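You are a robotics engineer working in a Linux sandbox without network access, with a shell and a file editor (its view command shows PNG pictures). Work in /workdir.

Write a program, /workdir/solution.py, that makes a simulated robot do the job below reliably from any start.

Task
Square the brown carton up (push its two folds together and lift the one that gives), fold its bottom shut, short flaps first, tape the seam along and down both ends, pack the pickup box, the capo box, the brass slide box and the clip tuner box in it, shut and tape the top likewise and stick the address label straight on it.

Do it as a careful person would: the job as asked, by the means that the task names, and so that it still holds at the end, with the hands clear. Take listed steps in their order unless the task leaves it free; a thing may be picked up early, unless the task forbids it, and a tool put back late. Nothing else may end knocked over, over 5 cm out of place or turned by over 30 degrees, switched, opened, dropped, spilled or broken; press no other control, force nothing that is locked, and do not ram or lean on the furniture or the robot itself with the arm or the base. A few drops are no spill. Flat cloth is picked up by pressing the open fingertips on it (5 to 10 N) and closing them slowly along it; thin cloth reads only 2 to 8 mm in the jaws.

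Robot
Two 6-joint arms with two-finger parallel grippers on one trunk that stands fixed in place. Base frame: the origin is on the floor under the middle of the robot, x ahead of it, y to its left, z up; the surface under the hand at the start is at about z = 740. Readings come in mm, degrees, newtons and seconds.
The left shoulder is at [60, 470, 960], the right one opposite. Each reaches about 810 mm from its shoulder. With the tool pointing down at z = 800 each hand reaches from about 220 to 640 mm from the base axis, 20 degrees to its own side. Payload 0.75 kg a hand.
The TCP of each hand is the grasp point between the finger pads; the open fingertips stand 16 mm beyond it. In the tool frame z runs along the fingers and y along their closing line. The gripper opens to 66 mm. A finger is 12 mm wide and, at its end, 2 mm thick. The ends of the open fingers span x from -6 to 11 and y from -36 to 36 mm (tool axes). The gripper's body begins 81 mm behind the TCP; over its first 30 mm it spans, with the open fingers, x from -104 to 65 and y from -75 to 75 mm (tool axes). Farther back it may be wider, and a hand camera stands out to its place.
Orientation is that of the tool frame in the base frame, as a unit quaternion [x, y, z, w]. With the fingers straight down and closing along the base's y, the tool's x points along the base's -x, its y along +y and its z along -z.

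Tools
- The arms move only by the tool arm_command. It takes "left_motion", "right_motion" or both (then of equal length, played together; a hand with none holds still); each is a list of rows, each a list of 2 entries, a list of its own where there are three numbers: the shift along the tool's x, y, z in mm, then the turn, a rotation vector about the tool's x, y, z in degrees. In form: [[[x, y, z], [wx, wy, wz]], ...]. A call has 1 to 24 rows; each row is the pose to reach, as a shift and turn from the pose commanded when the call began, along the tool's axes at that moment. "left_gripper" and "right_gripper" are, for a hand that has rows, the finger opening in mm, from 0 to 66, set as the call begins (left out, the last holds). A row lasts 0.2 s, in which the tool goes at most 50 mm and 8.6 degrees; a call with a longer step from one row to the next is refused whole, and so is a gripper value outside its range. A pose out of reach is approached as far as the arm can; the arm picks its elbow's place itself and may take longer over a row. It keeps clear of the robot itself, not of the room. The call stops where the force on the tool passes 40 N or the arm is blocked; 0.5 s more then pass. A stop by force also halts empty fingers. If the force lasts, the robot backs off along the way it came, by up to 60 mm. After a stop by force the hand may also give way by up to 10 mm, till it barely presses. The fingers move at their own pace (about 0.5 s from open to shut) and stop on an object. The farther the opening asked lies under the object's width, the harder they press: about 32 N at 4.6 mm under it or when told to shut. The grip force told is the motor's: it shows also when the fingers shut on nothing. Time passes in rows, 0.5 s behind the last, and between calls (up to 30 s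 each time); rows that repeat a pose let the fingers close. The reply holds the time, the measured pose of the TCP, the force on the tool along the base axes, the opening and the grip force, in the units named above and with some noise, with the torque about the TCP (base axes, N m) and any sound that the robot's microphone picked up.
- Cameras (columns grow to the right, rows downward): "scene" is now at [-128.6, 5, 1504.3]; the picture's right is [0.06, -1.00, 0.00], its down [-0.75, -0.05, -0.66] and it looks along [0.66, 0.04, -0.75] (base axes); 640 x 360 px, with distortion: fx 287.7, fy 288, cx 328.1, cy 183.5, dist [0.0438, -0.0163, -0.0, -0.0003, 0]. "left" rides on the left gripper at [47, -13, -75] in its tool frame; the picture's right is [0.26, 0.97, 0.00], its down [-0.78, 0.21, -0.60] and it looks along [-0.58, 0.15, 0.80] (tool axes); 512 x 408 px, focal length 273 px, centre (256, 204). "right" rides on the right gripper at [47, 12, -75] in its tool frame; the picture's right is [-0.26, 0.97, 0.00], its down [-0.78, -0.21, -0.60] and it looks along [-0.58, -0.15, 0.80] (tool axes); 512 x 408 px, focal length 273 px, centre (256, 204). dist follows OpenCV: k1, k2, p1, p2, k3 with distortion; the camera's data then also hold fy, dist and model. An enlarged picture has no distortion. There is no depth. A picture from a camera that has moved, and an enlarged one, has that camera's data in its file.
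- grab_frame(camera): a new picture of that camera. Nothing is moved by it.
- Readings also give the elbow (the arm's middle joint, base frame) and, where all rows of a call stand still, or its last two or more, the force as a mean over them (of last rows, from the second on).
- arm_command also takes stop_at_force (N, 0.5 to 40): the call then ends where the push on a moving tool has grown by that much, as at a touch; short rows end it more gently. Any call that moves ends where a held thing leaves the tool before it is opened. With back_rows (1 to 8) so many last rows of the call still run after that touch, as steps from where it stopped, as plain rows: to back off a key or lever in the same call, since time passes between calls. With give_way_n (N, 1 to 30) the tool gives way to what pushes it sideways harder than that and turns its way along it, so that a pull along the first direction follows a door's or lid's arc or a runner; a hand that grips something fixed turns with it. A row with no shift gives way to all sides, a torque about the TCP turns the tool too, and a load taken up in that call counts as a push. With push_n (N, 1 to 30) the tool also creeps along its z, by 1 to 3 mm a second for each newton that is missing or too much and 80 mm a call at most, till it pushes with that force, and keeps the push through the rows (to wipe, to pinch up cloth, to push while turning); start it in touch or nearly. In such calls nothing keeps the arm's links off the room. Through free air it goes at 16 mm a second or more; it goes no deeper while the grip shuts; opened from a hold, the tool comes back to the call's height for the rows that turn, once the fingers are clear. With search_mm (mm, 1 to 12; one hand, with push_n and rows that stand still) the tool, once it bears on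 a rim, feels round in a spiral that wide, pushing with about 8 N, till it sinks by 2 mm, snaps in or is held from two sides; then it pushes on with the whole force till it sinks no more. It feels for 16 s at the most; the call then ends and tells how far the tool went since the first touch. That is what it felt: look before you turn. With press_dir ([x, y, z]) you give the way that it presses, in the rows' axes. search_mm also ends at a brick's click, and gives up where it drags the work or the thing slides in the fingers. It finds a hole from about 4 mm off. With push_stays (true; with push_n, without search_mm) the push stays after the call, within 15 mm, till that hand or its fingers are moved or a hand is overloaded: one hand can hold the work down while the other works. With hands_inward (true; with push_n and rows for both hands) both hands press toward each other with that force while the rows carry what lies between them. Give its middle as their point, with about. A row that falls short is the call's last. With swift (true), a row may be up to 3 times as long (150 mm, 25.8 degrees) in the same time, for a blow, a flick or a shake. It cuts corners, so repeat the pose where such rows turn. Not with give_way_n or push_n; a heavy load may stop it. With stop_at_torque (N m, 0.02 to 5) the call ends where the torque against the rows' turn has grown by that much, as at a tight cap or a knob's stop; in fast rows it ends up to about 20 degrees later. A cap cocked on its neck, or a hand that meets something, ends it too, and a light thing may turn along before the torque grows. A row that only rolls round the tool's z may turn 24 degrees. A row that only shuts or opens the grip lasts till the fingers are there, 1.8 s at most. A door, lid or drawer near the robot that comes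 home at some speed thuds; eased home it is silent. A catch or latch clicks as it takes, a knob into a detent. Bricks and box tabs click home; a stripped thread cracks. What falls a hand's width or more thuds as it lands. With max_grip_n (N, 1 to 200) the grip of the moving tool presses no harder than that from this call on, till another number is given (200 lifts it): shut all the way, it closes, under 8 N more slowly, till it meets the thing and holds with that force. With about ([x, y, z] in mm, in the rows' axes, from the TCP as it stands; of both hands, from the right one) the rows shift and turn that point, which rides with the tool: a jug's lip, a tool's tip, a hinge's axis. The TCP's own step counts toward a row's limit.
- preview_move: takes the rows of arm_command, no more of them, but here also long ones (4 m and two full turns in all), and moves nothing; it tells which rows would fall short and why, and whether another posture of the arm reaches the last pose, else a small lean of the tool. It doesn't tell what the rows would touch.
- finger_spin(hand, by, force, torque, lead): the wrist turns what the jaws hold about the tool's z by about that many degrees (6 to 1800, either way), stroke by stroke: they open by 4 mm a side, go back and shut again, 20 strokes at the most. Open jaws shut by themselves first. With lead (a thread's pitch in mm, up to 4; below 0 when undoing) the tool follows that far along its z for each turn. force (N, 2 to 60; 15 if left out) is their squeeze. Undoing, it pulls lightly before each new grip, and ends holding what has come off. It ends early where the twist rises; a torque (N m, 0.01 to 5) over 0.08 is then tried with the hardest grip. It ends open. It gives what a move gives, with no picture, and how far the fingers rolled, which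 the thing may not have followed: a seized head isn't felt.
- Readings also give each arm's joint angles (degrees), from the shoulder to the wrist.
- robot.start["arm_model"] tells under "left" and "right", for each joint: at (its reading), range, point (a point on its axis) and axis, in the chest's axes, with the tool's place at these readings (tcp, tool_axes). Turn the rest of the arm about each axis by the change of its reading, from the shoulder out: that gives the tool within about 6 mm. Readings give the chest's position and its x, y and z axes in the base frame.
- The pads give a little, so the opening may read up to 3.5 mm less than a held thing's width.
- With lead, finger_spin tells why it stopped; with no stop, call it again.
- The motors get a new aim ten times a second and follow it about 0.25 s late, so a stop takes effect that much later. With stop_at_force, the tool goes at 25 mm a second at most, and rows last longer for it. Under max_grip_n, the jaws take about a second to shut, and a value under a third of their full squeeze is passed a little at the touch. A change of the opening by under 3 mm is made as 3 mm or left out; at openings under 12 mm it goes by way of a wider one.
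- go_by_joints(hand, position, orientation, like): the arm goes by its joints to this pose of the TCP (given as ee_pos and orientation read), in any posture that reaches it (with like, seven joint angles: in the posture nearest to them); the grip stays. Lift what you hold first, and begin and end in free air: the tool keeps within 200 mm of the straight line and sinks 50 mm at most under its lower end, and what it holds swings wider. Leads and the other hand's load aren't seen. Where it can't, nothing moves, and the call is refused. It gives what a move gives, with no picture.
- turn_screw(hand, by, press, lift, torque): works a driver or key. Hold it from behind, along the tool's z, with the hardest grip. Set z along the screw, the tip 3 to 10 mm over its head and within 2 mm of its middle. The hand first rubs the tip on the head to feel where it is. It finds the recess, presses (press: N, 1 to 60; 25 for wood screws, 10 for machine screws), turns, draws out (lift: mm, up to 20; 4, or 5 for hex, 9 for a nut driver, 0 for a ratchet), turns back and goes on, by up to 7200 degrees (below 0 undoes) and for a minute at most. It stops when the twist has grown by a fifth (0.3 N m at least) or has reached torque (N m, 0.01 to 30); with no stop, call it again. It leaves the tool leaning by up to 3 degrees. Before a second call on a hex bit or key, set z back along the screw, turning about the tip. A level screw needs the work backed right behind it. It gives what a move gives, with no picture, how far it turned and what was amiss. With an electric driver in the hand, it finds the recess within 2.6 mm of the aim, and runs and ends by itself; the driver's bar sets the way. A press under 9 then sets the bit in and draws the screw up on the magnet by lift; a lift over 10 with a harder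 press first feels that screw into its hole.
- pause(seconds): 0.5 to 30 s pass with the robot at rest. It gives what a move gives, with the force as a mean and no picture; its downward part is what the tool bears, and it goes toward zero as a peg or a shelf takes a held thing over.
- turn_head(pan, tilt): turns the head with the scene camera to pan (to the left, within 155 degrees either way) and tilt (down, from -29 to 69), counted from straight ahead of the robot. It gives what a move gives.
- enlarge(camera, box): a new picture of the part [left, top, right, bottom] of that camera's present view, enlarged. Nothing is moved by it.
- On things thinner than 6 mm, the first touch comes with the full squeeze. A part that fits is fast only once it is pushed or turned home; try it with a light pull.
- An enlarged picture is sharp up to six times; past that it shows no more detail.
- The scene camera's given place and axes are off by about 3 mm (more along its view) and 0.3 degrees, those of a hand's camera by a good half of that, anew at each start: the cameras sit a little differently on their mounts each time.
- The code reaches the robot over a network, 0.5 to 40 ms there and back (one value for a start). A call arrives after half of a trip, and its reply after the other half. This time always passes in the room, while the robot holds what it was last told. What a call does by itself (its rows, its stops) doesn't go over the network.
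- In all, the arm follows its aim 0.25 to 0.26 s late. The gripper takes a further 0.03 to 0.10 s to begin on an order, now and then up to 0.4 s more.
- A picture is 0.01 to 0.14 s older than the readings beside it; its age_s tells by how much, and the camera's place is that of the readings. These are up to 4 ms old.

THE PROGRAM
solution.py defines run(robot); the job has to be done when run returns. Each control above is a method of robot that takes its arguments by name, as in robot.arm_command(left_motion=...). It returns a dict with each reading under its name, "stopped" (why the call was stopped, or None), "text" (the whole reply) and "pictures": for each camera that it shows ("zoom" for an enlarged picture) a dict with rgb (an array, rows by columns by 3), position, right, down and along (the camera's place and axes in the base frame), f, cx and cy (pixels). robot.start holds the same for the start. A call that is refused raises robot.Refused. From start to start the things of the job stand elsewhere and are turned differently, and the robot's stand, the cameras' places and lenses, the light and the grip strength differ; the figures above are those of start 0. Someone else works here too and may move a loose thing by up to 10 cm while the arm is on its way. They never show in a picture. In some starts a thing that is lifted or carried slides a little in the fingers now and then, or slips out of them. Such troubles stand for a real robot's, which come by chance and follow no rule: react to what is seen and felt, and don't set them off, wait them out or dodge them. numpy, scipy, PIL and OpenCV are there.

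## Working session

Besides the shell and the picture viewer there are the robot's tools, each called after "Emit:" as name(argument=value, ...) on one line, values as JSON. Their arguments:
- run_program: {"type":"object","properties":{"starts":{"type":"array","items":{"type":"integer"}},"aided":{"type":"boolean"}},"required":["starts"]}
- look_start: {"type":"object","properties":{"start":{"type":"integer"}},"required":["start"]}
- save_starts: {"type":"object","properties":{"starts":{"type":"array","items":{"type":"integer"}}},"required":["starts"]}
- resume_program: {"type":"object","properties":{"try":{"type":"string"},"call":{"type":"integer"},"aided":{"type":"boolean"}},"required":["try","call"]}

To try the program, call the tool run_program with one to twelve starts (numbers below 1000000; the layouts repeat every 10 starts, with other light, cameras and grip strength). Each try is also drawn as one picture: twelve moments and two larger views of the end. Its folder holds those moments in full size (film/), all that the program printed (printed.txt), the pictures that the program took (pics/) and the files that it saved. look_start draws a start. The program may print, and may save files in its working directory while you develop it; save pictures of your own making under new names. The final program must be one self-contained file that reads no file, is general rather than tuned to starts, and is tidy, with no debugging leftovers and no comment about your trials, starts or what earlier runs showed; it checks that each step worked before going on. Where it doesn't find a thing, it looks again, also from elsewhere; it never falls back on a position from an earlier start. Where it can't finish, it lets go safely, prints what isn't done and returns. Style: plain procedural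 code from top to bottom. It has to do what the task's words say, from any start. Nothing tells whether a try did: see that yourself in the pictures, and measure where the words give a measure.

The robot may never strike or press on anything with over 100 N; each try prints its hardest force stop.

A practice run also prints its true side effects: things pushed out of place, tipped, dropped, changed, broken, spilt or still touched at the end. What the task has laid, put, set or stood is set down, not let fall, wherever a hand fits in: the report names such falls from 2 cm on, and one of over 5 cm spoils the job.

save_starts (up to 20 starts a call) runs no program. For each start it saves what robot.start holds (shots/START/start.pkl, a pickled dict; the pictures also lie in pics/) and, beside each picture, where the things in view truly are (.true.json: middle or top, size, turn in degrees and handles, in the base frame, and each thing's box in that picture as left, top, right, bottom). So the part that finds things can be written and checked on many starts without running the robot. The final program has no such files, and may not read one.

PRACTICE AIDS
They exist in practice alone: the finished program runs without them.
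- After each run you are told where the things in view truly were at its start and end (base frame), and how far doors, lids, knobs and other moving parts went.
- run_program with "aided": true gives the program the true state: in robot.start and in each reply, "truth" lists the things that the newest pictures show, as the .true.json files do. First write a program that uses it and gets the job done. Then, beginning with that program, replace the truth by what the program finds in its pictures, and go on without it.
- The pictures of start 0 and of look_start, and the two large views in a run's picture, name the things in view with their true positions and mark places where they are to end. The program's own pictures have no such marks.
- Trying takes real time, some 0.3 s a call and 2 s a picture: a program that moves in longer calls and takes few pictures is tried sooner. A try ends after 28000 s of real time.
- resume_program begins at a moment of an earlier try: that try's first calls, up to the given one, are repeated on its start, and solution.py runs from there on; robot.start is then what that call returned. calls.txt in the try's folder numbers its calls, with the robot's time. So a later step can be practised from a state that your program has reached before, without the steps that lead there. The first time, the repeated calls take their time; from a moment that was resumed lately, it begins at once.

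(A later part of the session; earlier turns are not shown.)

View /workdir/tmp/a.png

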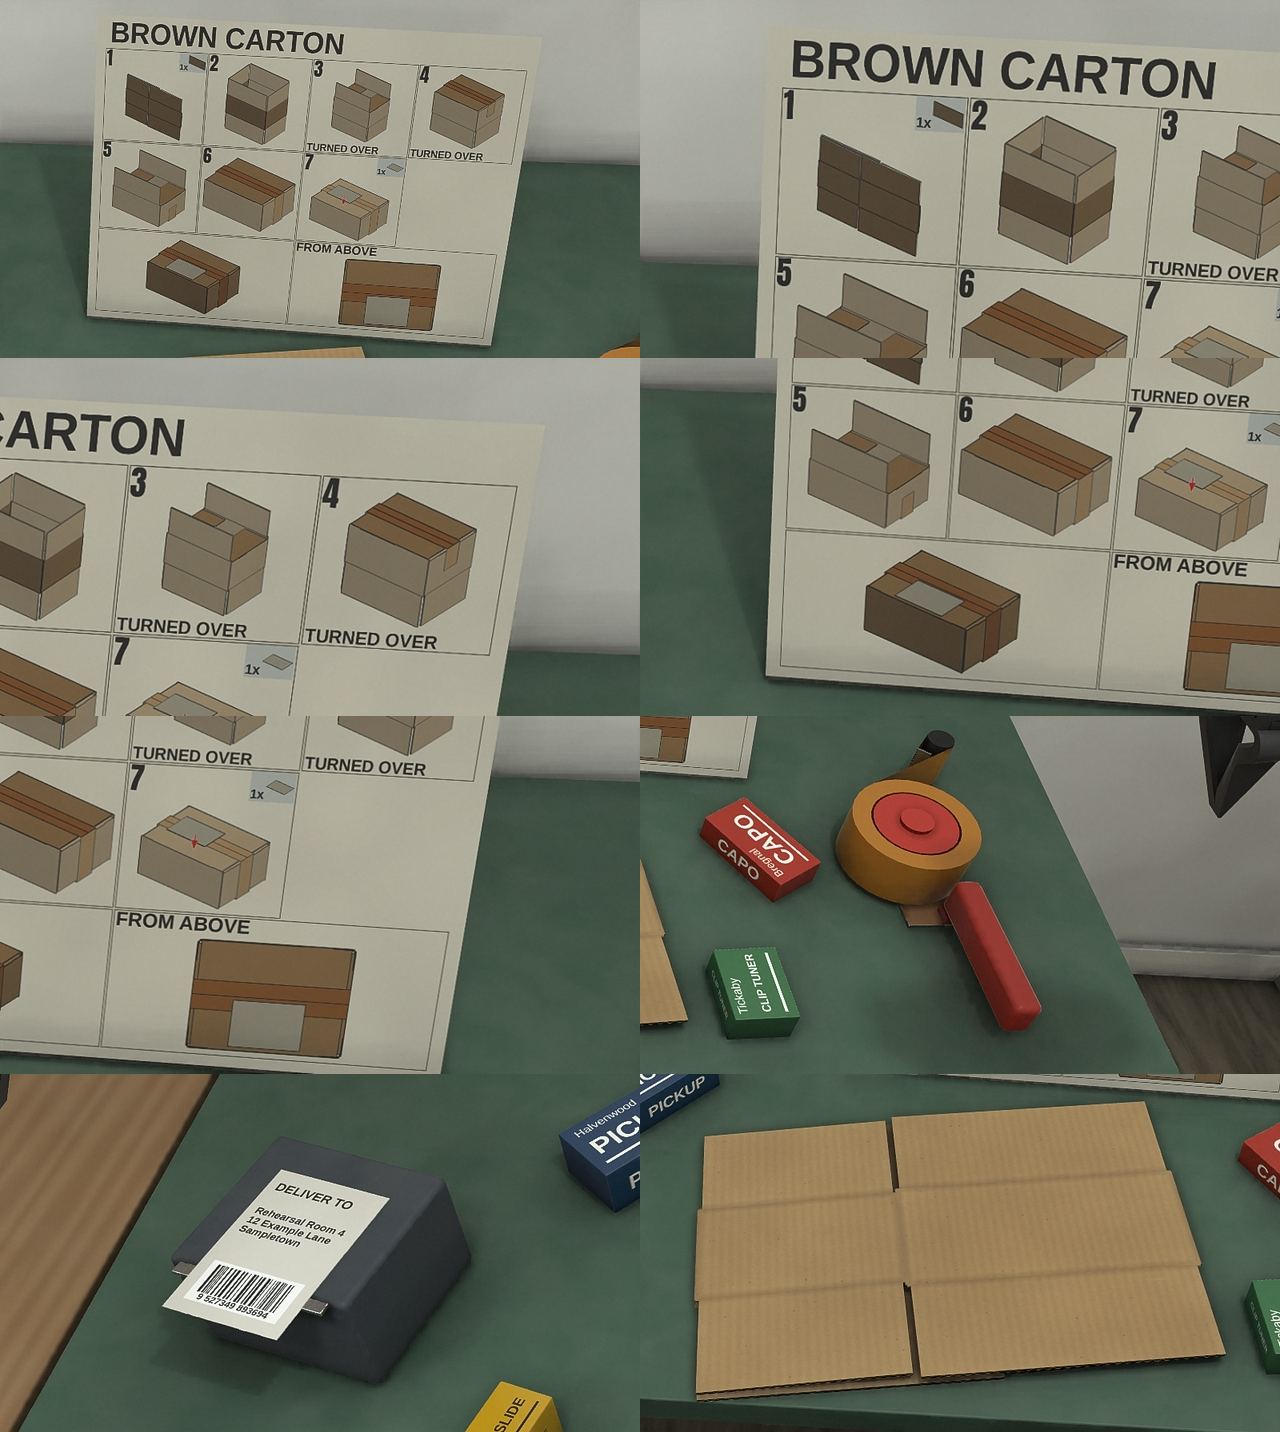

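View /workdir/runs/002_start0/film.png

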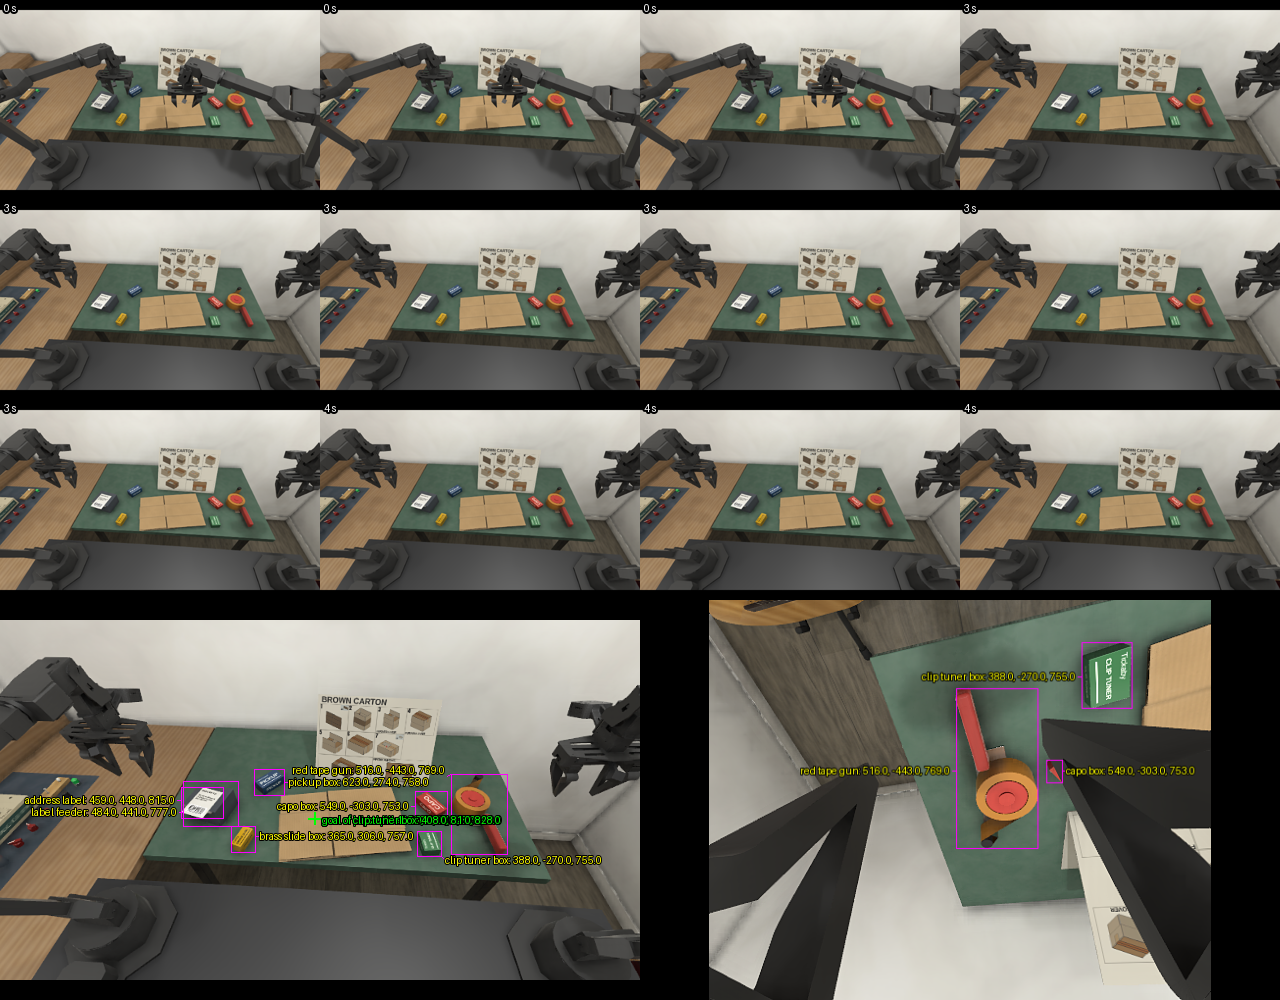

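```bash
cd /workdir; mkdir -p dev; cat > dev/m.py <<'EOF'
#!/usr/bin/env python3
"""montage: m.py out cols scale files..."""
import sys
from PIL import Image, ImageDraw
out=sys.argv[1]; cols=int(sys.argv[2]); sc=float(sys.argv[3]); fs=sys.argv[4:]
ims=[Image.open(f).convert('RGB') for f in fs]
w=int(max(i.width for i in ims)*sc); h=int(max(i.height for i in ims)*sc)
rows=(len(ims)+cols-1)//cols
M=Image.new('RGB',(w*cols,h*rows))
for k,(i,f) in enumerate(zip(ims,fs)):
    i=i.resize((int(i.width*sc),int(i.height*sc)),Image.LANCZOS)
    d=ImageDraw.Draw(i); t=f.split('/')[-1][:-4]; d.rectangle([0,0,6*len(t)+4,11],fill=(0,0,0)); d.text((2,0),t,fill=(255,255,0))
    M.paste(i,((k%cols)*w,(k//cols)*h))
M.save(out)
EOF
chmod +x dev/m.py
cat > solution.py <<'EOF'
import numpy as np, os, sys, time
from scipy.spatial.transform import Rotation as Rot
def lookpose(target, dirn, dist, roll=0):
    # put right camera at target - dirn*dist looking along dirn
    d=np.array(dirn,float); d/=np.linalg.norm(d)
    up=np.array([0,0,1.]) if abs(d[2])<0.95 else np.array([1.,0,0])
    al=np.array([-0.58,-0.15,0.80]); al/=np.linalg.norm(al)
    return d
def run(robot):
    t=time.time()
    r = robot.go_by_joints(hand='left', position=[300,450,1100], orientation=[0,1,0,0])
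    down=Rot.from_quat([0,1,0,0])
    for pos,yaw,pitch in (([470,-440,930],0,25),([560,-440,880],0,25),([420,-440,850],0,0),([520,-330,860],-90,-20),([600,-340,850],-90,-20),([440,-340,850],-70,-20),([600,-540,860],70,-20)):
        R=Rot.from_euler('z',yaw,degrees=True)*Rot.from_euler('y',pitch,degrees=True)*down
        try:
            r = robot.go_by_joints(hand='right', position=pos, orientation=R.as_quat().tolist())
            print(time.time()-t, r['right_ee_pos'], r['stopped'], r['right_joint angles'])
            r = robot.grab_frame(camera='right')
            print(time.time()-t)
        except robot.Refused as e: print('refused',e)
    r=robot.arm_command(right_motion=[[[0,0,-30],[0,0,0]]])
    print(time.time()-t, r['text'], list(r['pictures']), r.keys())
    r=robot.preview_move(right_motion=[[[0,0,-30],[0,0,0]],[[0,0,-600],[0,0,0]]])
    print(r)
EOF
```

```text
(no output)
```

Emit:
run_program(starts=[0])

```text
start 0: the program ran to its end; ended at 17 s after 17 calls; force stops 0; side effects: none; picture: runs/003_start0/film.png
truly, at the start (base frame, mm): brown carton middle [452.0, 88.0, 742.0], turned -81.0 degrees; pickup box middle [623.0, 274.0, 758.0], turned -42.0 degrees; brown carton inside top [408.0, 81.0, 828.0], turned -81.0 degrees; capo box middle [549.0, -303.0, 753.0], turned 36.0 degrees; brass slide box middle [365.0, 306.0, 757.0], turned -17.0 degrees; clip tuner box middle [388.0, -270.0, 755.0], turned 7.0 degrees; address label middle [459.0, 448.0, 815.0], turned -105.0 degrees; brown carton back bottom flap middle [385.0, -94.0, 752.0], turned to 0.0 degrees (shut 90.0, open 0.0); brown carton left bottom flap middle [358.0, 109.0, 749.0], turned to 0.0 degrees (shut 90.0, open 0.0); brown carton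 front bottom flap middle [359.0, 74.0, 742.0], turned to 0.0 degrees (shut 90.0, open 0.0); brown carton left wall middle [447.0, 123.0, 749.0], turned to 2.0 degrees (shut 90.0, open 0.0); brown carton back wall middle [477.0, -80.0, 752.0], turned to 178.0 degrees (shut 90.0, open 0.0); label feeder middle [484.0, 441.0, 777.0], turned -105.0 degrees; brown carton left top flap middle [536.0, 136.0, 749.0], turned to 0.0 degrees (shut 90.0, open 0.0); brown carton front top flap middle [545.0, 102.0, 742.0], turned to 0.0 degrees (shut 90.0, open 0.0); brown carton back top flap middle [570.0, -66.0, 752.0], turned to 0.0 degrees (shut 90.0, open 0.0)
truly, at the end (base frame, mm): brown carton middle [452.0, 88.0, 742.0], turned -81.0 degrees; pickup box middle [623.0, 274.0, 758.0], turned -42.0 degrees; brown carton inside top [408.0, 81.0, 828.0], turned -81.0 degrees; capo box middle [549.0, -303.0, 753.0], turned 36.0 degrees; brass slide box middle [365.0, 306.0, 757.0], turned -17.0 degrees; clip tuner box middle [388.0, -270.0, 755.0], turned 7.0 degrees; address label middle [459.0, 448.0, 815.0], turned -105.0 degrees; red tape gun middle [516.0, -443.0, 769.0], turned 5.0 degrees; label feeder middle [484.0, 441.0, 777.0], turned -105.0 degrees
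truly, parts that move: brown carton back bottom flap turns from 90 (shut) to 0 (open) degrees: 0 at the start, 0 to 0 on the way, 0 at the end; brown carton left bottom flap turns from 90 (shut) to 0 (open) degrees: 0 at the start, 0 to 0 on the way, 0 at the end; brown carton front bottom flap turns from 90 (shut) to 0 (open) degrees: 0 at the start, 0 to 0 on the way, 0 at the end; brown carton left wall turns from 90 (shut) to 0 (open) degrees: 2 at the start, 2 to 2 on the way, 2 at the end; brown carton back wall turns from 90 (shut) to 0 (open) degrees: 178 at the start, 178 to 178 on the way, 178 at the end; brown carton left top flap turns from 90 (shut) to 0 (open) degrees: 0 at the start, 0 to 0 on the way, 0 at the end; brown carton front top flap turns from 90 (shut) to 0 (open) degrees: 0 at the start, 0 to 0 on the way, 0 at the end; brown carton back top flap turns from 90 (shut) to 0 (open) degrees: 0 at the start, 0 to 0 on the way, 0 at the end
2.1381211280822754 [470.9, -439.7, 926.8] None [3.6, 31.5, 0.0, 73.5, 1.4, 100.3, 3.6]
2.573821783065796
3.1695363521575928 [555.4, -437.3, 871.0] None [3.2, 58.2, 0.0, 35.1, 1.4, 113.2, 3.3]
3.484123468399048
5.005419969558716 [417.4, -442.2, 841.3] None [4.4, 14.8, 0.0, 115.4, 0.1, 51.3, 4.4]
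5.591938734054565
6.786240577697754 [514.5, -333.9, 851.6] None [24.0, 37.6, 0.0, 76.6, -18.2, 76.6, 119.6]
7.204710245132446
8.068025588989258 [594.0, -338.7, 838.6] None [20.4, 55.4, 0.0, 45.3, -18.4, 88.3, 112.0]
8.46635389328003
9.45955777168274 [437.6, -342.9, 839.0] None [28.3, 23.2, 0.0, 105.1, -23.2, 58.6, 111.9]
10.037992715835571
11.456811428070068 [593.8, -536.0, 849.5] None [-14.3, 43.4, 0.0, 66.1, 20.9, 71.4, -91.2]
11.872692108154297
12.218945980072021 time_s: 16.9
left_ee_pos: [300.9, 448.7, 1095.3]
left_orientation: [0.0, 1.0, 0.0, -0.008]
left_force: [1.6, -0.5, 1.6]
left_ft_torque: [-0.03, -0.01, 0.06]
left_finger_gap: 66.0
left_gripper_force: 0.1
left_joint angles: [5.0, -21.2, 0.0, 104.7, 0.1, 97.4, 4.9]
left_elbow: [7.1, 475.0, 1260.9]
right_ee_pos: [588.1, -544.9, 861.2]
right_orientation: [-0.563, 0.808, 0.12, 0.126]
right_force: [-0.8, 0.0, -3.6]
right_ft_torque: [0.03, -0.08, -0.03]
right_finger_gap: 66.0
right_gripper_force: 0.1
right_joint angles: [-15.4, 42.7, 0.0, 65.0, 20.7, 74.7, -91.2]
right_elbow: [298.0, -536.1, 1140.2]
right joints allow a turn about the tool's z of: [260.0, -80.0]
chest position: [0.0, -0.1, 960.1]
chest axes: [[1.0, 0.0, 0.0], [0.0, 1.0, 0.0], [0.0, 0.0, 1.0]]
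head pan, tilt: [3.7, 48.4] [] dict_keys(['stopped', 'text', 'time_s', 'left_ee_pos', 'left_orientation', 'left_force', 'left_ft_torque', 'left_finger_gap', 'left_gripper_force', 'left_joint angles', 'left_elbow', 'right_ee_pos', 'right_orientation', 'right_force', 'right_ft_torque', 'right_finger_gap', 'right_gripper_force', 'right_joint angles', 'right_elbow', "right joints allow a turn about the tool's z of", 'chest position', 'chest axes', 'head pan, tilt', 'pictures'])
{'stopped': None, 'text': 'right hand would fall short: row 2 (row 2: the arm is stretched; short by 412.0 mm and 0.0 degrees; no clear posture reaches the last pose from here)', 'right hand would fall short': 'row 2 (row 2: the arm is stretched; short by 412.0 mm and 0.0 degrees; no clear posture reaches the last pose from here)', 'pictures': {}}
```

```bash
cd /workdir; dev/m.py tmp/a.png 3 1 $(ls runs/003_start0/pics/*_right.png | tail -n +2)
```

```text
(no output)
```

View /workdir/tmp/a.png

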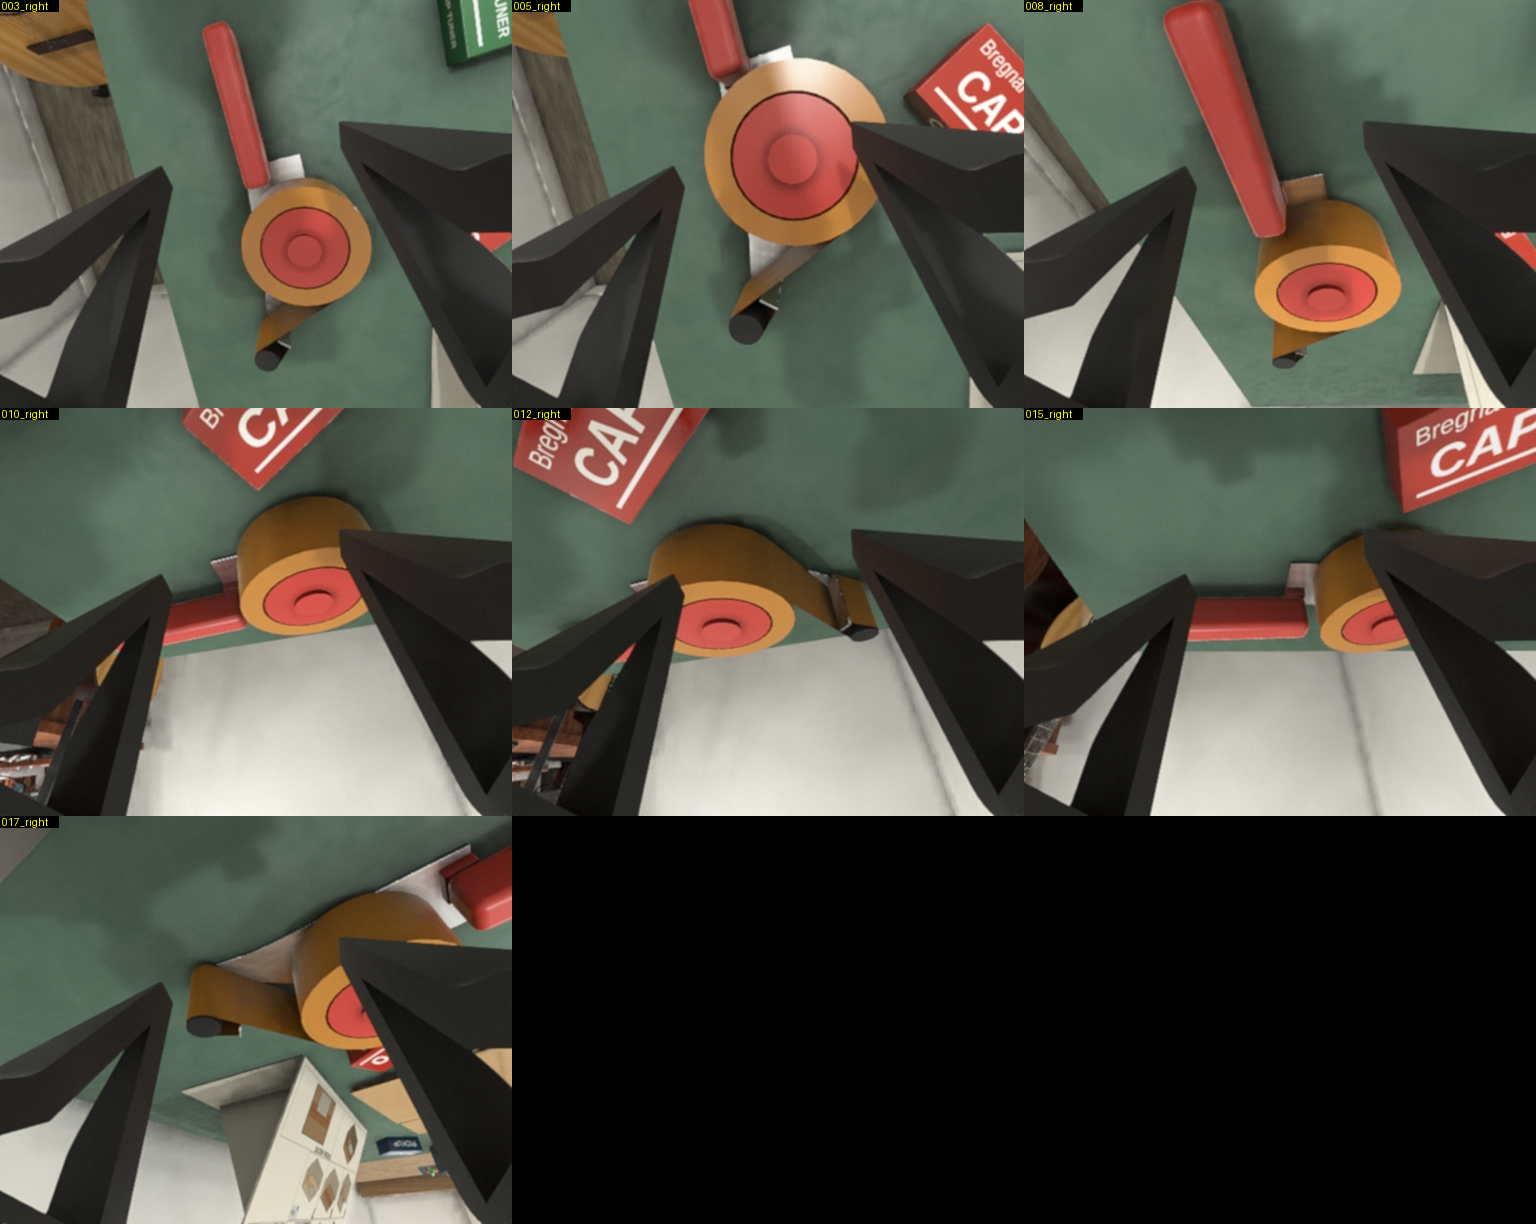

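```bash
cd /workdir; cat > solution.py <<'EOF'
import numpy as np, os, sys, time
from scipy.spatial.transform import Rotation as Rot
def proj(p,X):
    d=np.array(X)-p['position']; z=d@p['along']
    return np.array([p['cx']+p['f']*(d@p['right'])/z, p['cy']+p['f']*(d@p['down'])/z])
def run(robot):
    r = robot.go_by_joints(hand='left', position=[300,450,1100], orientation=[0,1,0,0])
    down=Rot.from_quat([0,1,0,0])
    for pos,yaw,pitch in (([630,-460,850],0,20),([600,-460,900],0,20),([650,-380,830],-90,-20),([640,-530,830],70,-10),([660,-380,840],-140,0)):
        R=Rot.from_euler('z',yaw,degrees=True)*Rot.from_euler('y',pitch,degrees=True)*down
        try:
            r = robot.go_by_joints(hand='right', position=pos, orientation=R.as_quat().tolist())
            r = robot.grab_frame(camera='right')
            u=proj(r['pictures']['right'],[645,-455,770]); print(u)
            u=np.clip(u,[80,64],[432,344])
            robot.enlarge(camera='right',box=[int(u[0]-80),int(u[1]-64),int(u[0]+80),int(u[1]+64)])
        except robot.Refused as e: print('refused',e)
    r = robot.go_by_joints(hand='right', position=[300,-250,1100], orientation=[0,1,0,0])
    r = robot.turn_head(pan=-35,tilt=42)
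    r = robot.grab_frame(camera='scene')
    for X in ([620,-450,770],[530,-450,770],[430,-450,770]):
        u=proj(r['pictures']['scene'],X)
        robot.enlarge(camera='scene',box=[int(u[0]-40),int(u[1]-24),int(u[0]+40),int(u[1]+24)])
EOF
```

```text
(no output)
```

Emit:
run_program(starts=[0])

```text
start 0: the program ran to its end; ended at 8 s after 14 calls; force stops 0; side effects: none; picture: runs/004_start0/film.png
truly, at the start (base frame, mm): brown carton middle [452.0, 88.0, 742.0], turned -81.0 degrees; pickup box middle [623.0, 274.0, 758.0], turned -42.0 degrees; brown carton inside top [408.0, 81.0, 828.0], turned -81.0 degrees; capo box middle [549.0, -303.0, 753.0], turned 36.0 degrees; brass slide box middle [365.0, 306.0, 757.0], turned -17.0 degrees; clip tuner box middle [388.0, -270.0, 755.0], turned 7.0 degrees; address label middle [459.0, 448.0, 815.0], turned -105.0 degrees; brown carton back bottom flap middle [385.0, -94.0, 752.0], turned to 0.0 degrees (shut 90.0, open 0.0); brown carton left bottom flap middle [358.0, 109.0, 749.0], turned to 0.0 degrees (shut 90.0, open 0.0); brown carton front bottom flap middle [359.0, 74.0, 742.0], turned to 0.0 degrees (shut 90.0, open 0.0); brown carton left wall middle [447.0, 123.0, 749.0], turned to 2.0 degrees (shut 90.0, open 0.0); brown carton back wall middle [477.0, -80.0, 752.0], turned to 178.0 degrees (shut 90.0, open 0.0); label feeder middle [484.0, 441.0, 777.0], turned -105.0 degrees; brown carton left top flap middle [536.0, 136.0, 749.0], turned to 0.0 degrees (shut 90.0, open 0.0); brown carton front top flap middle [545.0, 102.0, 742.0], turned to 0.0 degrees (shut 90.0, open 0.0); brown carton back top flap middle [570.0, -66.0, 752.0], turned to 0.0 degrees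 (shut 90.0, open 0.0)
truly, at the end (base frame, mm): brown carton middle [452.0, 88.0, 742.0], turned -81.0 degrees; pickup box middle [623.0, 274.0, 758.0], turned -42.0 degrees; brown carton inside top [408.0, 81.0, 828.0], turned -81.0 degrees; capo box middle [549.0, -303.0, 753.0], turned 36.0 degrees; brass slide box middle [365.0, 306.0, 757.0], turned -17.0 degrees; clip tuner box middle [388.0, -270.0, 755.0], turned 7.0 degrees; address label middle [459.0, 448.0, 815.0], turned -105.0 degrees; label feeder middle [484.0, 441.0, 777.0], turned -105.0 degrees; brown carton back bottom flap middle [385.0, -94.0, 752.0], turned to 0.0 degrees (shut 90.0, open 0.0); brown carton back wall middle [477.0, -80.0, 752.0], turned to 178.0 degrees (shut 90.0, open 0.0); red tape gun middle [516.0, -443.0, 769.0], turned 5.0 degrees
truly, parts that move: brown carton back bottom flap turns from 90 (shut) to 0 (open) degrees: 0 at the start, 0 to 0 on the way, 0 at the end; brown carton left bottom flap turns from 90 (shut) to 0 (open) degrees: 0 at the start, 0 to 0 on the way, 0 at the end; brown carton front bottom flap turns from 90 (shut) to 0 (open) degrees: 0 at the start, 0 to 0 on the way, 0 at the end; brown carton left wall turns from 90 (shut) to 0 (open) degrees: 2 at the start, 2 to 2 on the way, 2 at the end; brown carton back wall turns from 90 (shut) to 0 (open) degrees: 178 at the start, 178 to 178 on the way, 178 at the end; brown carton left top flap turns from 90 (shut) to 0 (open) degrees: 0 at the start, 0 to 0 on the way, 0 at the end; brown carton front top flap turns from 90 (shut) to 0 (open) degrees: 0 at the start, 0 to 0 on the way, 0 at the end; brown carton back top flap turns from 90 (shut) to 0 (open) degrees: 0 at the start, 0 to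 0 on the way, 0 at the end
refused it found no way there; nothing moved
refused it found no way there; nothing moved
refused it found no way there; nothing moved
[304.08093019 210.18255498]
refused it found no way there; nothing moved
```

```bash
cd /workdir; D=$(ls -d runs/* | tail -1); cat $D/printed.txt; dev/m.py tmp/a.png 3 0.9 $D/pics/*_zoom.png
```

```text
refused it found no way there; nothing moved
refused it found no way there; nothing moved
refused it found no way there; nothing moved
[304.08093019 210.18255498]
refused it found no way there; nothing moved
```

View /workdir/tmp/a.png

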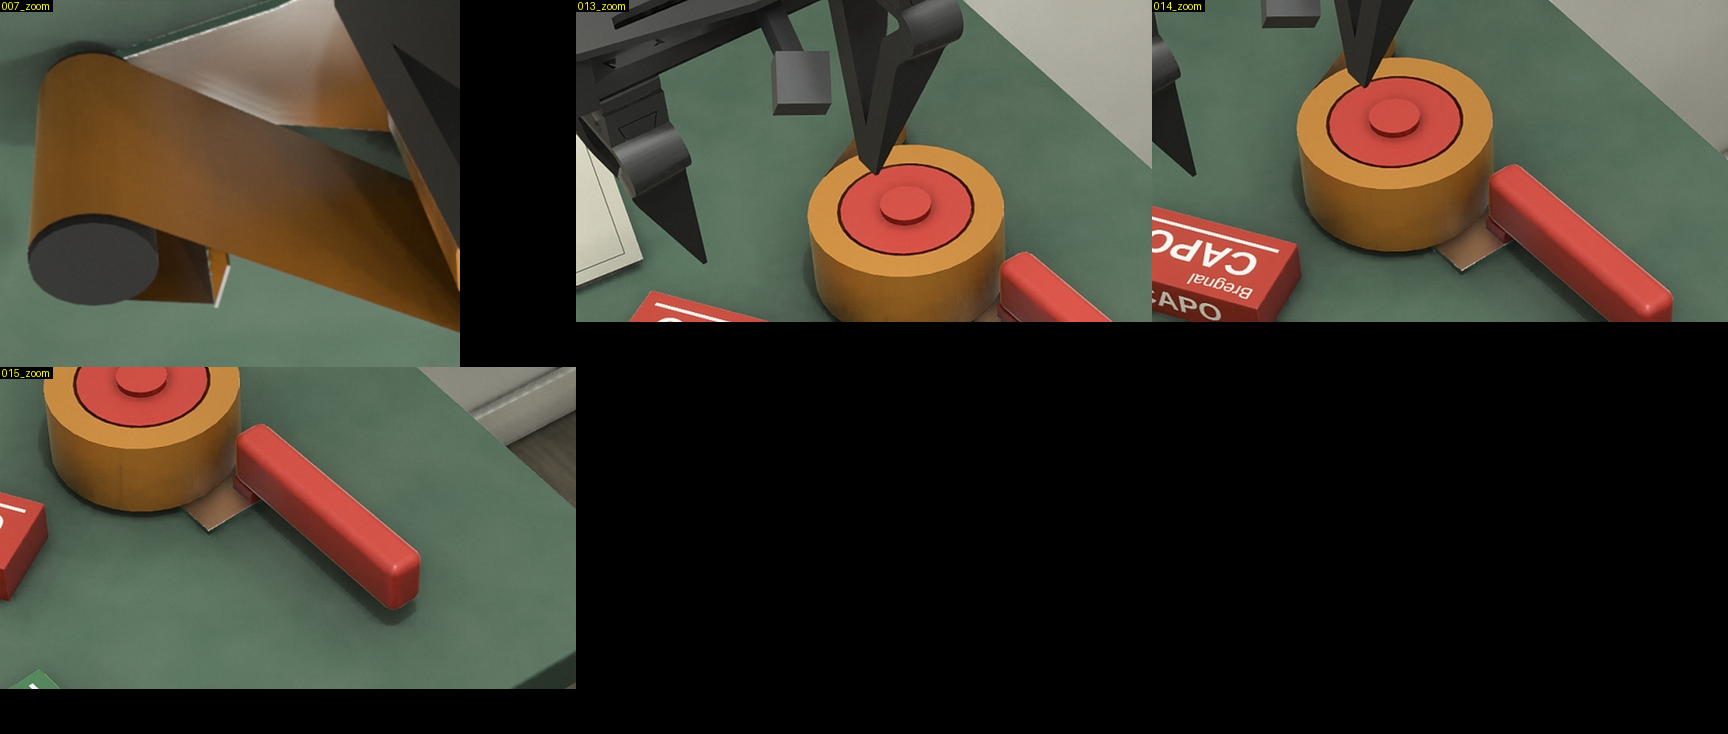

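```bash
cd /workdir; cat > dev/geo.py <<'EOF'
import numpy as np, cv2, pickle, json
from scipy.spatial.transform import Rotation as Rot
def load_pic(path):
    from PIL import Image
    d=json.load(open(path[:-4]+'.json'))
    d={k:(np.array(v,float) if isinstance(v,list) else v) for k,v in d.items()}
    d['rgb']=np.array(Image.open(path).convert('RGB')); return d
def project(pic,X):
    d=np.asarray(X,float)-pic['position']; z=d@pic['along']
    x,y=(d@pic['right'])/z,(d@pic['down'])/z
    if pic.get('dist') is not None:
        k1,k2,p1,p2,k3=pic['dist']; r2=np.minimum(x*x+y*y,3); g=1+k1*r2+k2*r2**2+k3*r2**3
        x,y=x*g+2*p1*x*y+p2*(r2+2*x*x), y*g+p1*(r2+2*y*y)+2*p2*x*y
    return np.stack([pic['cx']+pic['f']*x,pic['cy']+pic.get('fy',pic['f'])*y],-1)
def ray(pic,u):
    u=np.asarray(u,float)
    x=(u[...,0]-pic['cx'])/pic['f']; y=(u[...,1]-pic['cy'])/pic.get('fy',pic['f'])
    if pic.get('dist') is not None:
        k1,k2,p1,p2,k3=pic['dist']; x0,y0=x,y
        for _ in range(8):
            r2=x*x+y*y; g=1+k1*r2+k2*r2**2+k3*r2**3
            x,y=(x0-2*p1*x*y-p2*(r2+2*x*x))/g,(y0-p1*(r2+2*y*y)-2*p2*x*y)/g
    return x[...,None]*pic['right']+y[...,None]*pic['down']+pic['along']
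def onplane(pic,u,z):
    d=ray(pic,u); return pic['position']+d*((z-pic['position'][2])/d[...,2])[...,None]
def top(pic,z,xr,yr,res):
    xs=np.arange(xr[1],xr[0],-res); ys=np.arange(yr[1],yr[0],-res)
    X,Y=np.meshgrid(xs,ys,indexing='ij'); u=project(pic,np.stack([X,Y,np.full_like(X,z)],-1).astype(float)).astype(np.float32)
    return cv2.remap(pic['rgb'],u[...,0],u[...,1],cv2.INTER_CUBIC)
EOF
python3 -c "
import sys; sys.path.insert(0,'dev')
from geo import *
from PIL import Image
ims=[]
for s in range(10):
    p=pickle.load(open(f'shots/{s}/start.pkl','rb'))['pictures']['scene']
    print(s,p['position'],p['f'],p['cx'],p['cy'],pickle.load(open(f'shots/{s}/start.pkl','rb'))['head pan, tilt'])
    im=top(p,740,(150,850),(-700,700),2.).copy()
    for x in range(200,850,100): im[int((850-x)/2),::4]=255
    for y in range(-600,700,100): im[::4,int((700-y)/2)]=255
    cv2.putText(im,str(s),(5,25),0,1,(255,0,0),2)
    ims.append(im)
Image.fromarray(np.vstack([np.hstack(ims[i:i+2]) for i in range(0,10,2)])).save('tmp/a.png')
"
```

```text
0 [-128.6    5.  1504.3] 287.7 328.1 183.5 [3.7, 48.4]
1 [-143.3   -2.1 1486.6] 261.6 328.1 183.5 [-1.9, 62.5]
2 [-135.    13.5 1497. ] 266.4 328.1 183.5 [10.6, 53.9]
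3 [-143.6    9.  1487. ] 254.1 328.1 183.5 [8.0, 62.3]
4 [-128.8   10.4 1505. ] 284.4 328.1 183.5 [7.5, 47.9]
5 [-133.6   33.9 1508.2] 258.6 328.1 183.5 [24.8, 45.6]
6 [-142.5   -2.3 1487.4] 269.6 328.1 183.5 [-2.1, 61.8]
7 [-126.9   15.1 1509.4] 232.9 328.1 183.5 [10.7, 44.7]
8 [-143.4   -3.  1486.6] 268.5 328.1 183.5 [-2.7, 62.6]
9 [-139.5  -10.4 1491.3] 224.0 328.1 183.5 [-8.7, 58.5]
```

View /workdir/tmp/a.png

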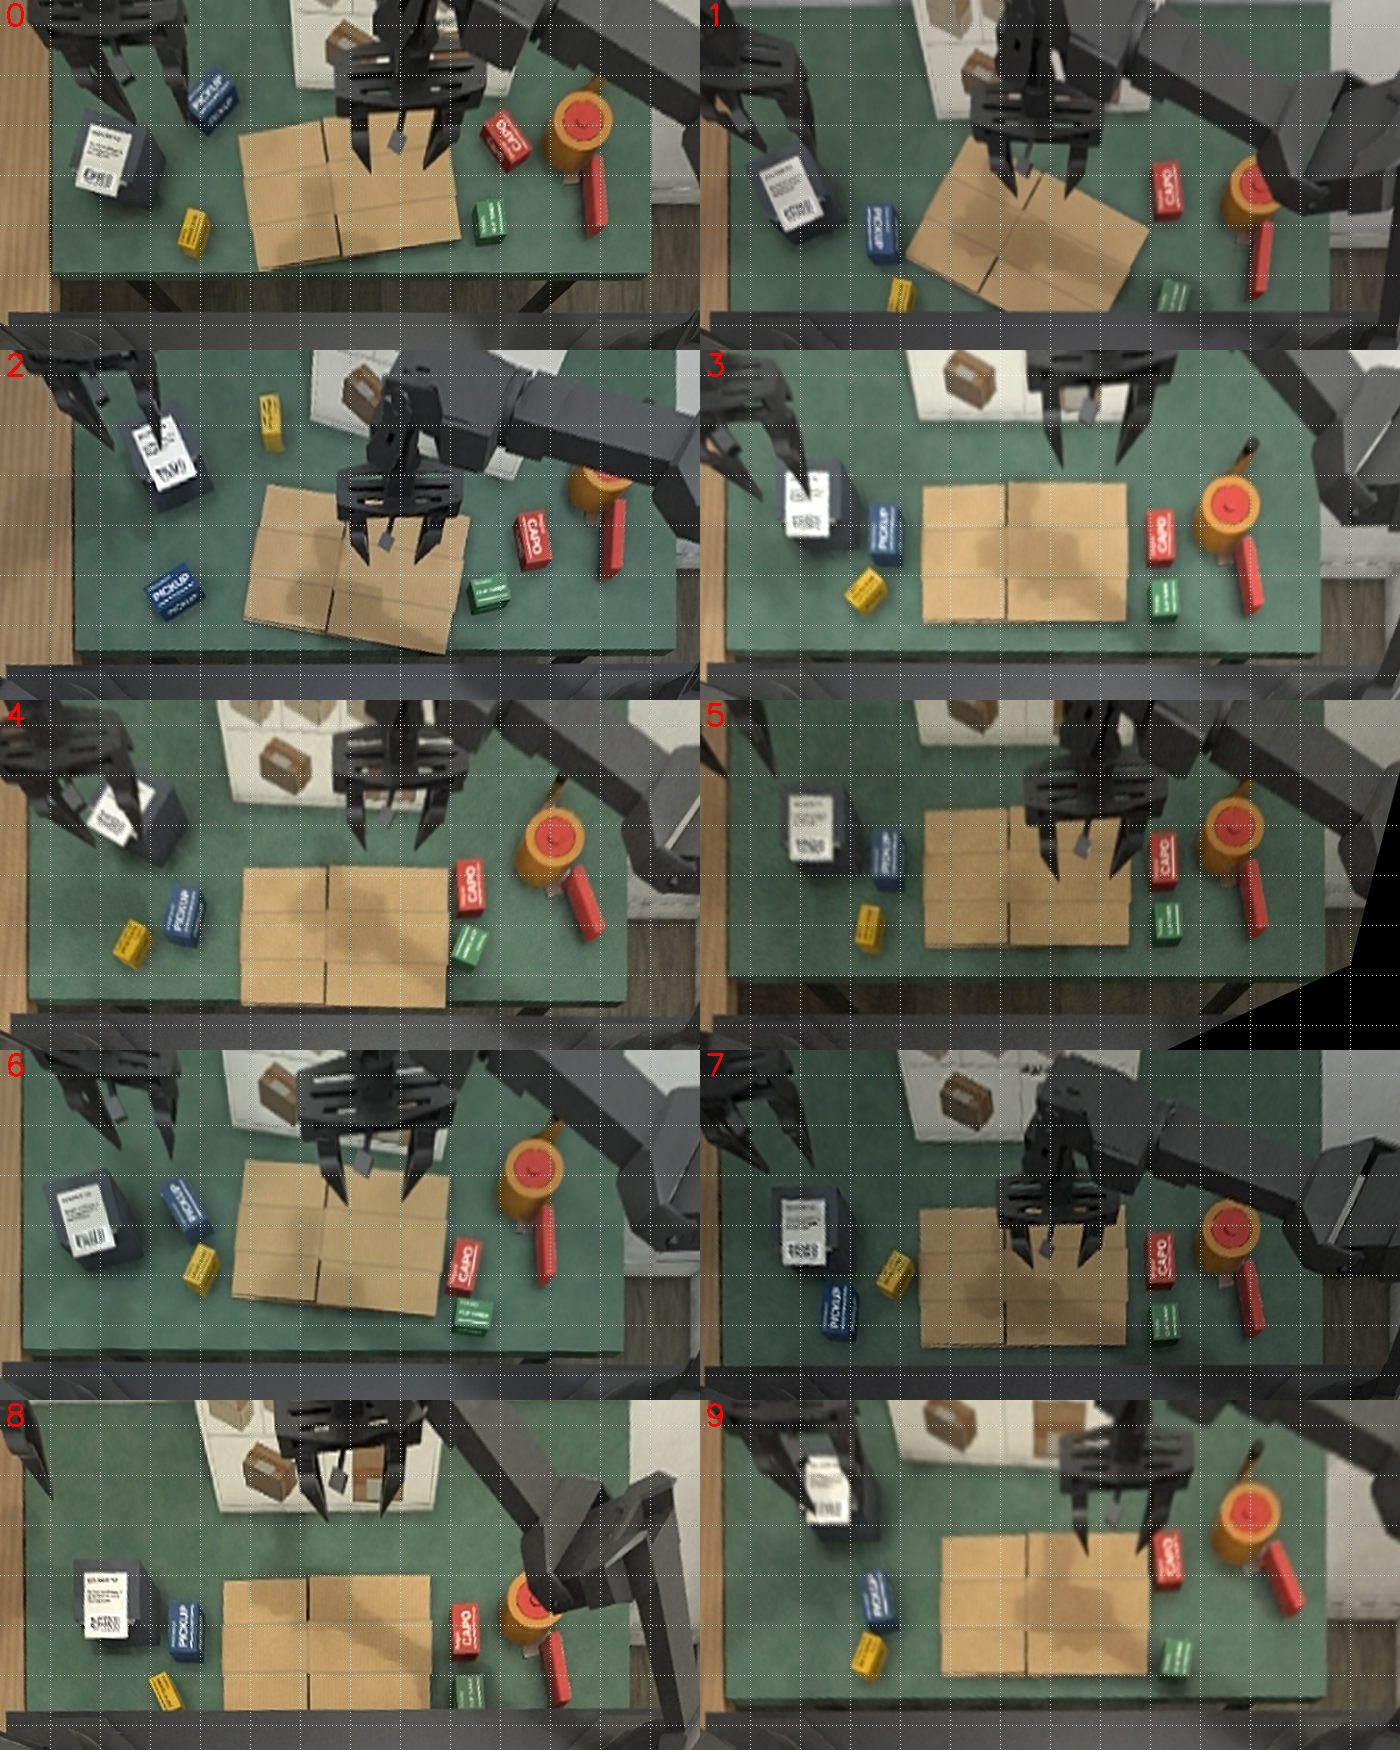

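```bash
cd /workdir; cat > dev/kin.py <<'EOF'
import numpy as np
from scipy.spatial.transform import Rotation as Rot
def Rz(a): return Rot.from_euler('z',a,degrees=True).as_matrix()
def Ry(a): return Rot.from_euler('y',a,degrees=True).as_matrix()
def Rx(a): return Rot.from_euler('x',a,degrees=True).as_matrix()
SG={'left':-1,'right':1}
L1,L2,L3,OFF=305.9,300.0,199.7,11.3
LIM=np.array([[-175,175],[-104,70],[2,178],[-175,175],[-105,126],[-175,175]])
def fk(hand,q):
    q=np.array(q,float)
    if len(q)==7: q=q[[0,1,3,4,5,6]]
    s=SG[hand]; S=np.array([60,-470*s,960.])
    R=Rz(s*q[0]); E=S+R@Ry(q[1]+OFF)@[0,0,L1]
    R=R@Ry(q[1]+q[2]); W=E+R@[0,0,L2]
    R=R@Rz(s*q[3])@Ry(q[4])@Rz(s*q[5])
    return W+R@[0,0,L3],R,E,W
def ik(hand,p,R):
    s=SG[hand]; S=np.array([60,-470*s,960.]); W=np.array(p)-R[:,2]*L3-S
    d=np.linalg.norm(W)
    if d>L1+L2-0.01 : return []
    q1=np.degrees(np.arctan2(W[1],W[0])); el=np.degrees(np.arctan2(np.hypot(W[0],W[1]),W[2]))
    a=np.degrees(np.arccos(np.clip((L1**2+d*d-L2**2)/(2*L1*d),-1,1))); b=np.degrees(np.arccos(np.clip((L2**2+d*d-L1**2)/(2*L2*d),-1,1)))
    q2=el-a-OFF; q4=el+b-q2
    M=(Rz(q1)@Ry(q2+q4)).T@R
    q6=np.degrees(np.arccos(np.clip(M[2,2],-1,1))); q5=np.degrees(np.arctan2(M[1,2],M[0,2])); q7=np.degrees(np.arctan2(M[2,1],-M[2,0]))
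    w=lambda a:(a+180)%360-180
    out=[]
    for c in ((q5,q6,q7),(w(q5+180),-q6,w(q7+180))):
        q=np.array([s*q1,q2,q4,s*c[0],c[1],s*c[2]])
        if np.all(q>=LIM[:,0]) and np.all(q<=LIM[:,1]): out.append(q)
    return out
if __name__=='__main__':
    import pickle
    for s in range(4):
        d=pickle.load(open(f'/workdir/shots/{s}/start.pkl','rb'))
        for h in ('left','right'):
            p,R,E,W=fk(h,d[h+'_joint angles']); Rm=Rot.from_quat(d[h+'_orientation']).as_matrix()
            print(np.round(p-d[h+'_ee_pos'],1),np.round(Rot.from_matrix(Rm.T@R).as_rotvec(degrees=True),1),np.round(E-d[h+'_elbow'],1),np.round(ik(h,d[h+'_ee_pos'],Rm),1),d[h+'_joint angles'])
    p,R,E,W=fk('right',[-15.4, 42.7, 0.0, 65.0, 20.7, 74.7, -91.2]); print(p,Rot.from_matrix(R).as_quat(),'[588.1, -544.9, 861.2] [-0.563, 0.808, 0.12, 0.126]')
EOF
python3 dev/kin.py
```

```text
[ 0.4 -0.2  0.2] [-0.1  0.  -0. ] [ 0.8 -0.1 -0.1] [[38.9  0.9 94.1  0.  86.2 38.8]] [38.9, 1.0, 0.0, 93.9, 0.0, 86.3, 38.8]
[ 0.5  0.5 -0.4] [0.  0.1 0. ] [ 0.3  0.  -0. ] [[61.4 21.7 65.3  0.1 94.2 61. ]] [61.3, 21.9, 0.0, 65.1, 0.2, 94.3, 61.0]
[ 0.5 -0.2  0.1] [0.  0.1 0. ] [ 0.4 -0.1 -0.1] [[ 2.310e+01 -1.130e+01  1.157e+02 -1.000e-01  7.670e+01  2.320e+01]] [23.1, -11.2, 0.0, 115.5, 0.0, 76.8, 23.1]
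[ 0.2  0.5 -0.2] [-0.   0.1 -0.1] [-0.2  0.5 -0.6] [[65.  40.5 45.5 -0.  95.4 64.6]] [65.0, 40.7, 0.0, 45.2, 0.1, 95.5, 64.5]
[0.1 0.6 0.1] [-0.1  0.  -0. ] [0.1 0.2 0.2] [[25.5  9.5 92.1  0.1 79.6 25.3]] [25.5, 9.5, 0.0, 92.1, 0.0, 79.7, 25.3]
[ 0.3  0.2 -0.4] [-0.1  0.1  0.1] [ 0.1  0.2 -0.1] [[61.9 25.1 76.1  0.  80.2 61.4]] [61.8, 25.2, 0.0, 76.1, 0.1, 80.1, 61.4]
[ 0.1 -0.4  0.4] [ 0.1 -0.1  0.1] [ 0.5  0.5 -0.1] [[ 2.210e+01 -1.000e+01  1.126e+02  1.000e-01  7.850e+01  2.190e+01]] [22.1, -10.0, 0.0, 112.5, 0.1, 78.5, 21.9]
[ 0.2  0.7 -0.6] [ 0.1 -0.  -0. ] [0.1 1.  0.1] [[5.550e+01 3.480e+01 4.410e+01 1.000e-01 1.024e+02 5.510e+01]] [55.6, 35.1, 0.0, 43.7, 0.0, 102.6, 55.1]
[ 587.7931635  -544.75570415  860.91501854] [-0.56389328  0.80741913  0.11946617  0.12580362] [588.1, -544.9, 861.2] [-0.563, 0.808, 0.12, 0.126]
```

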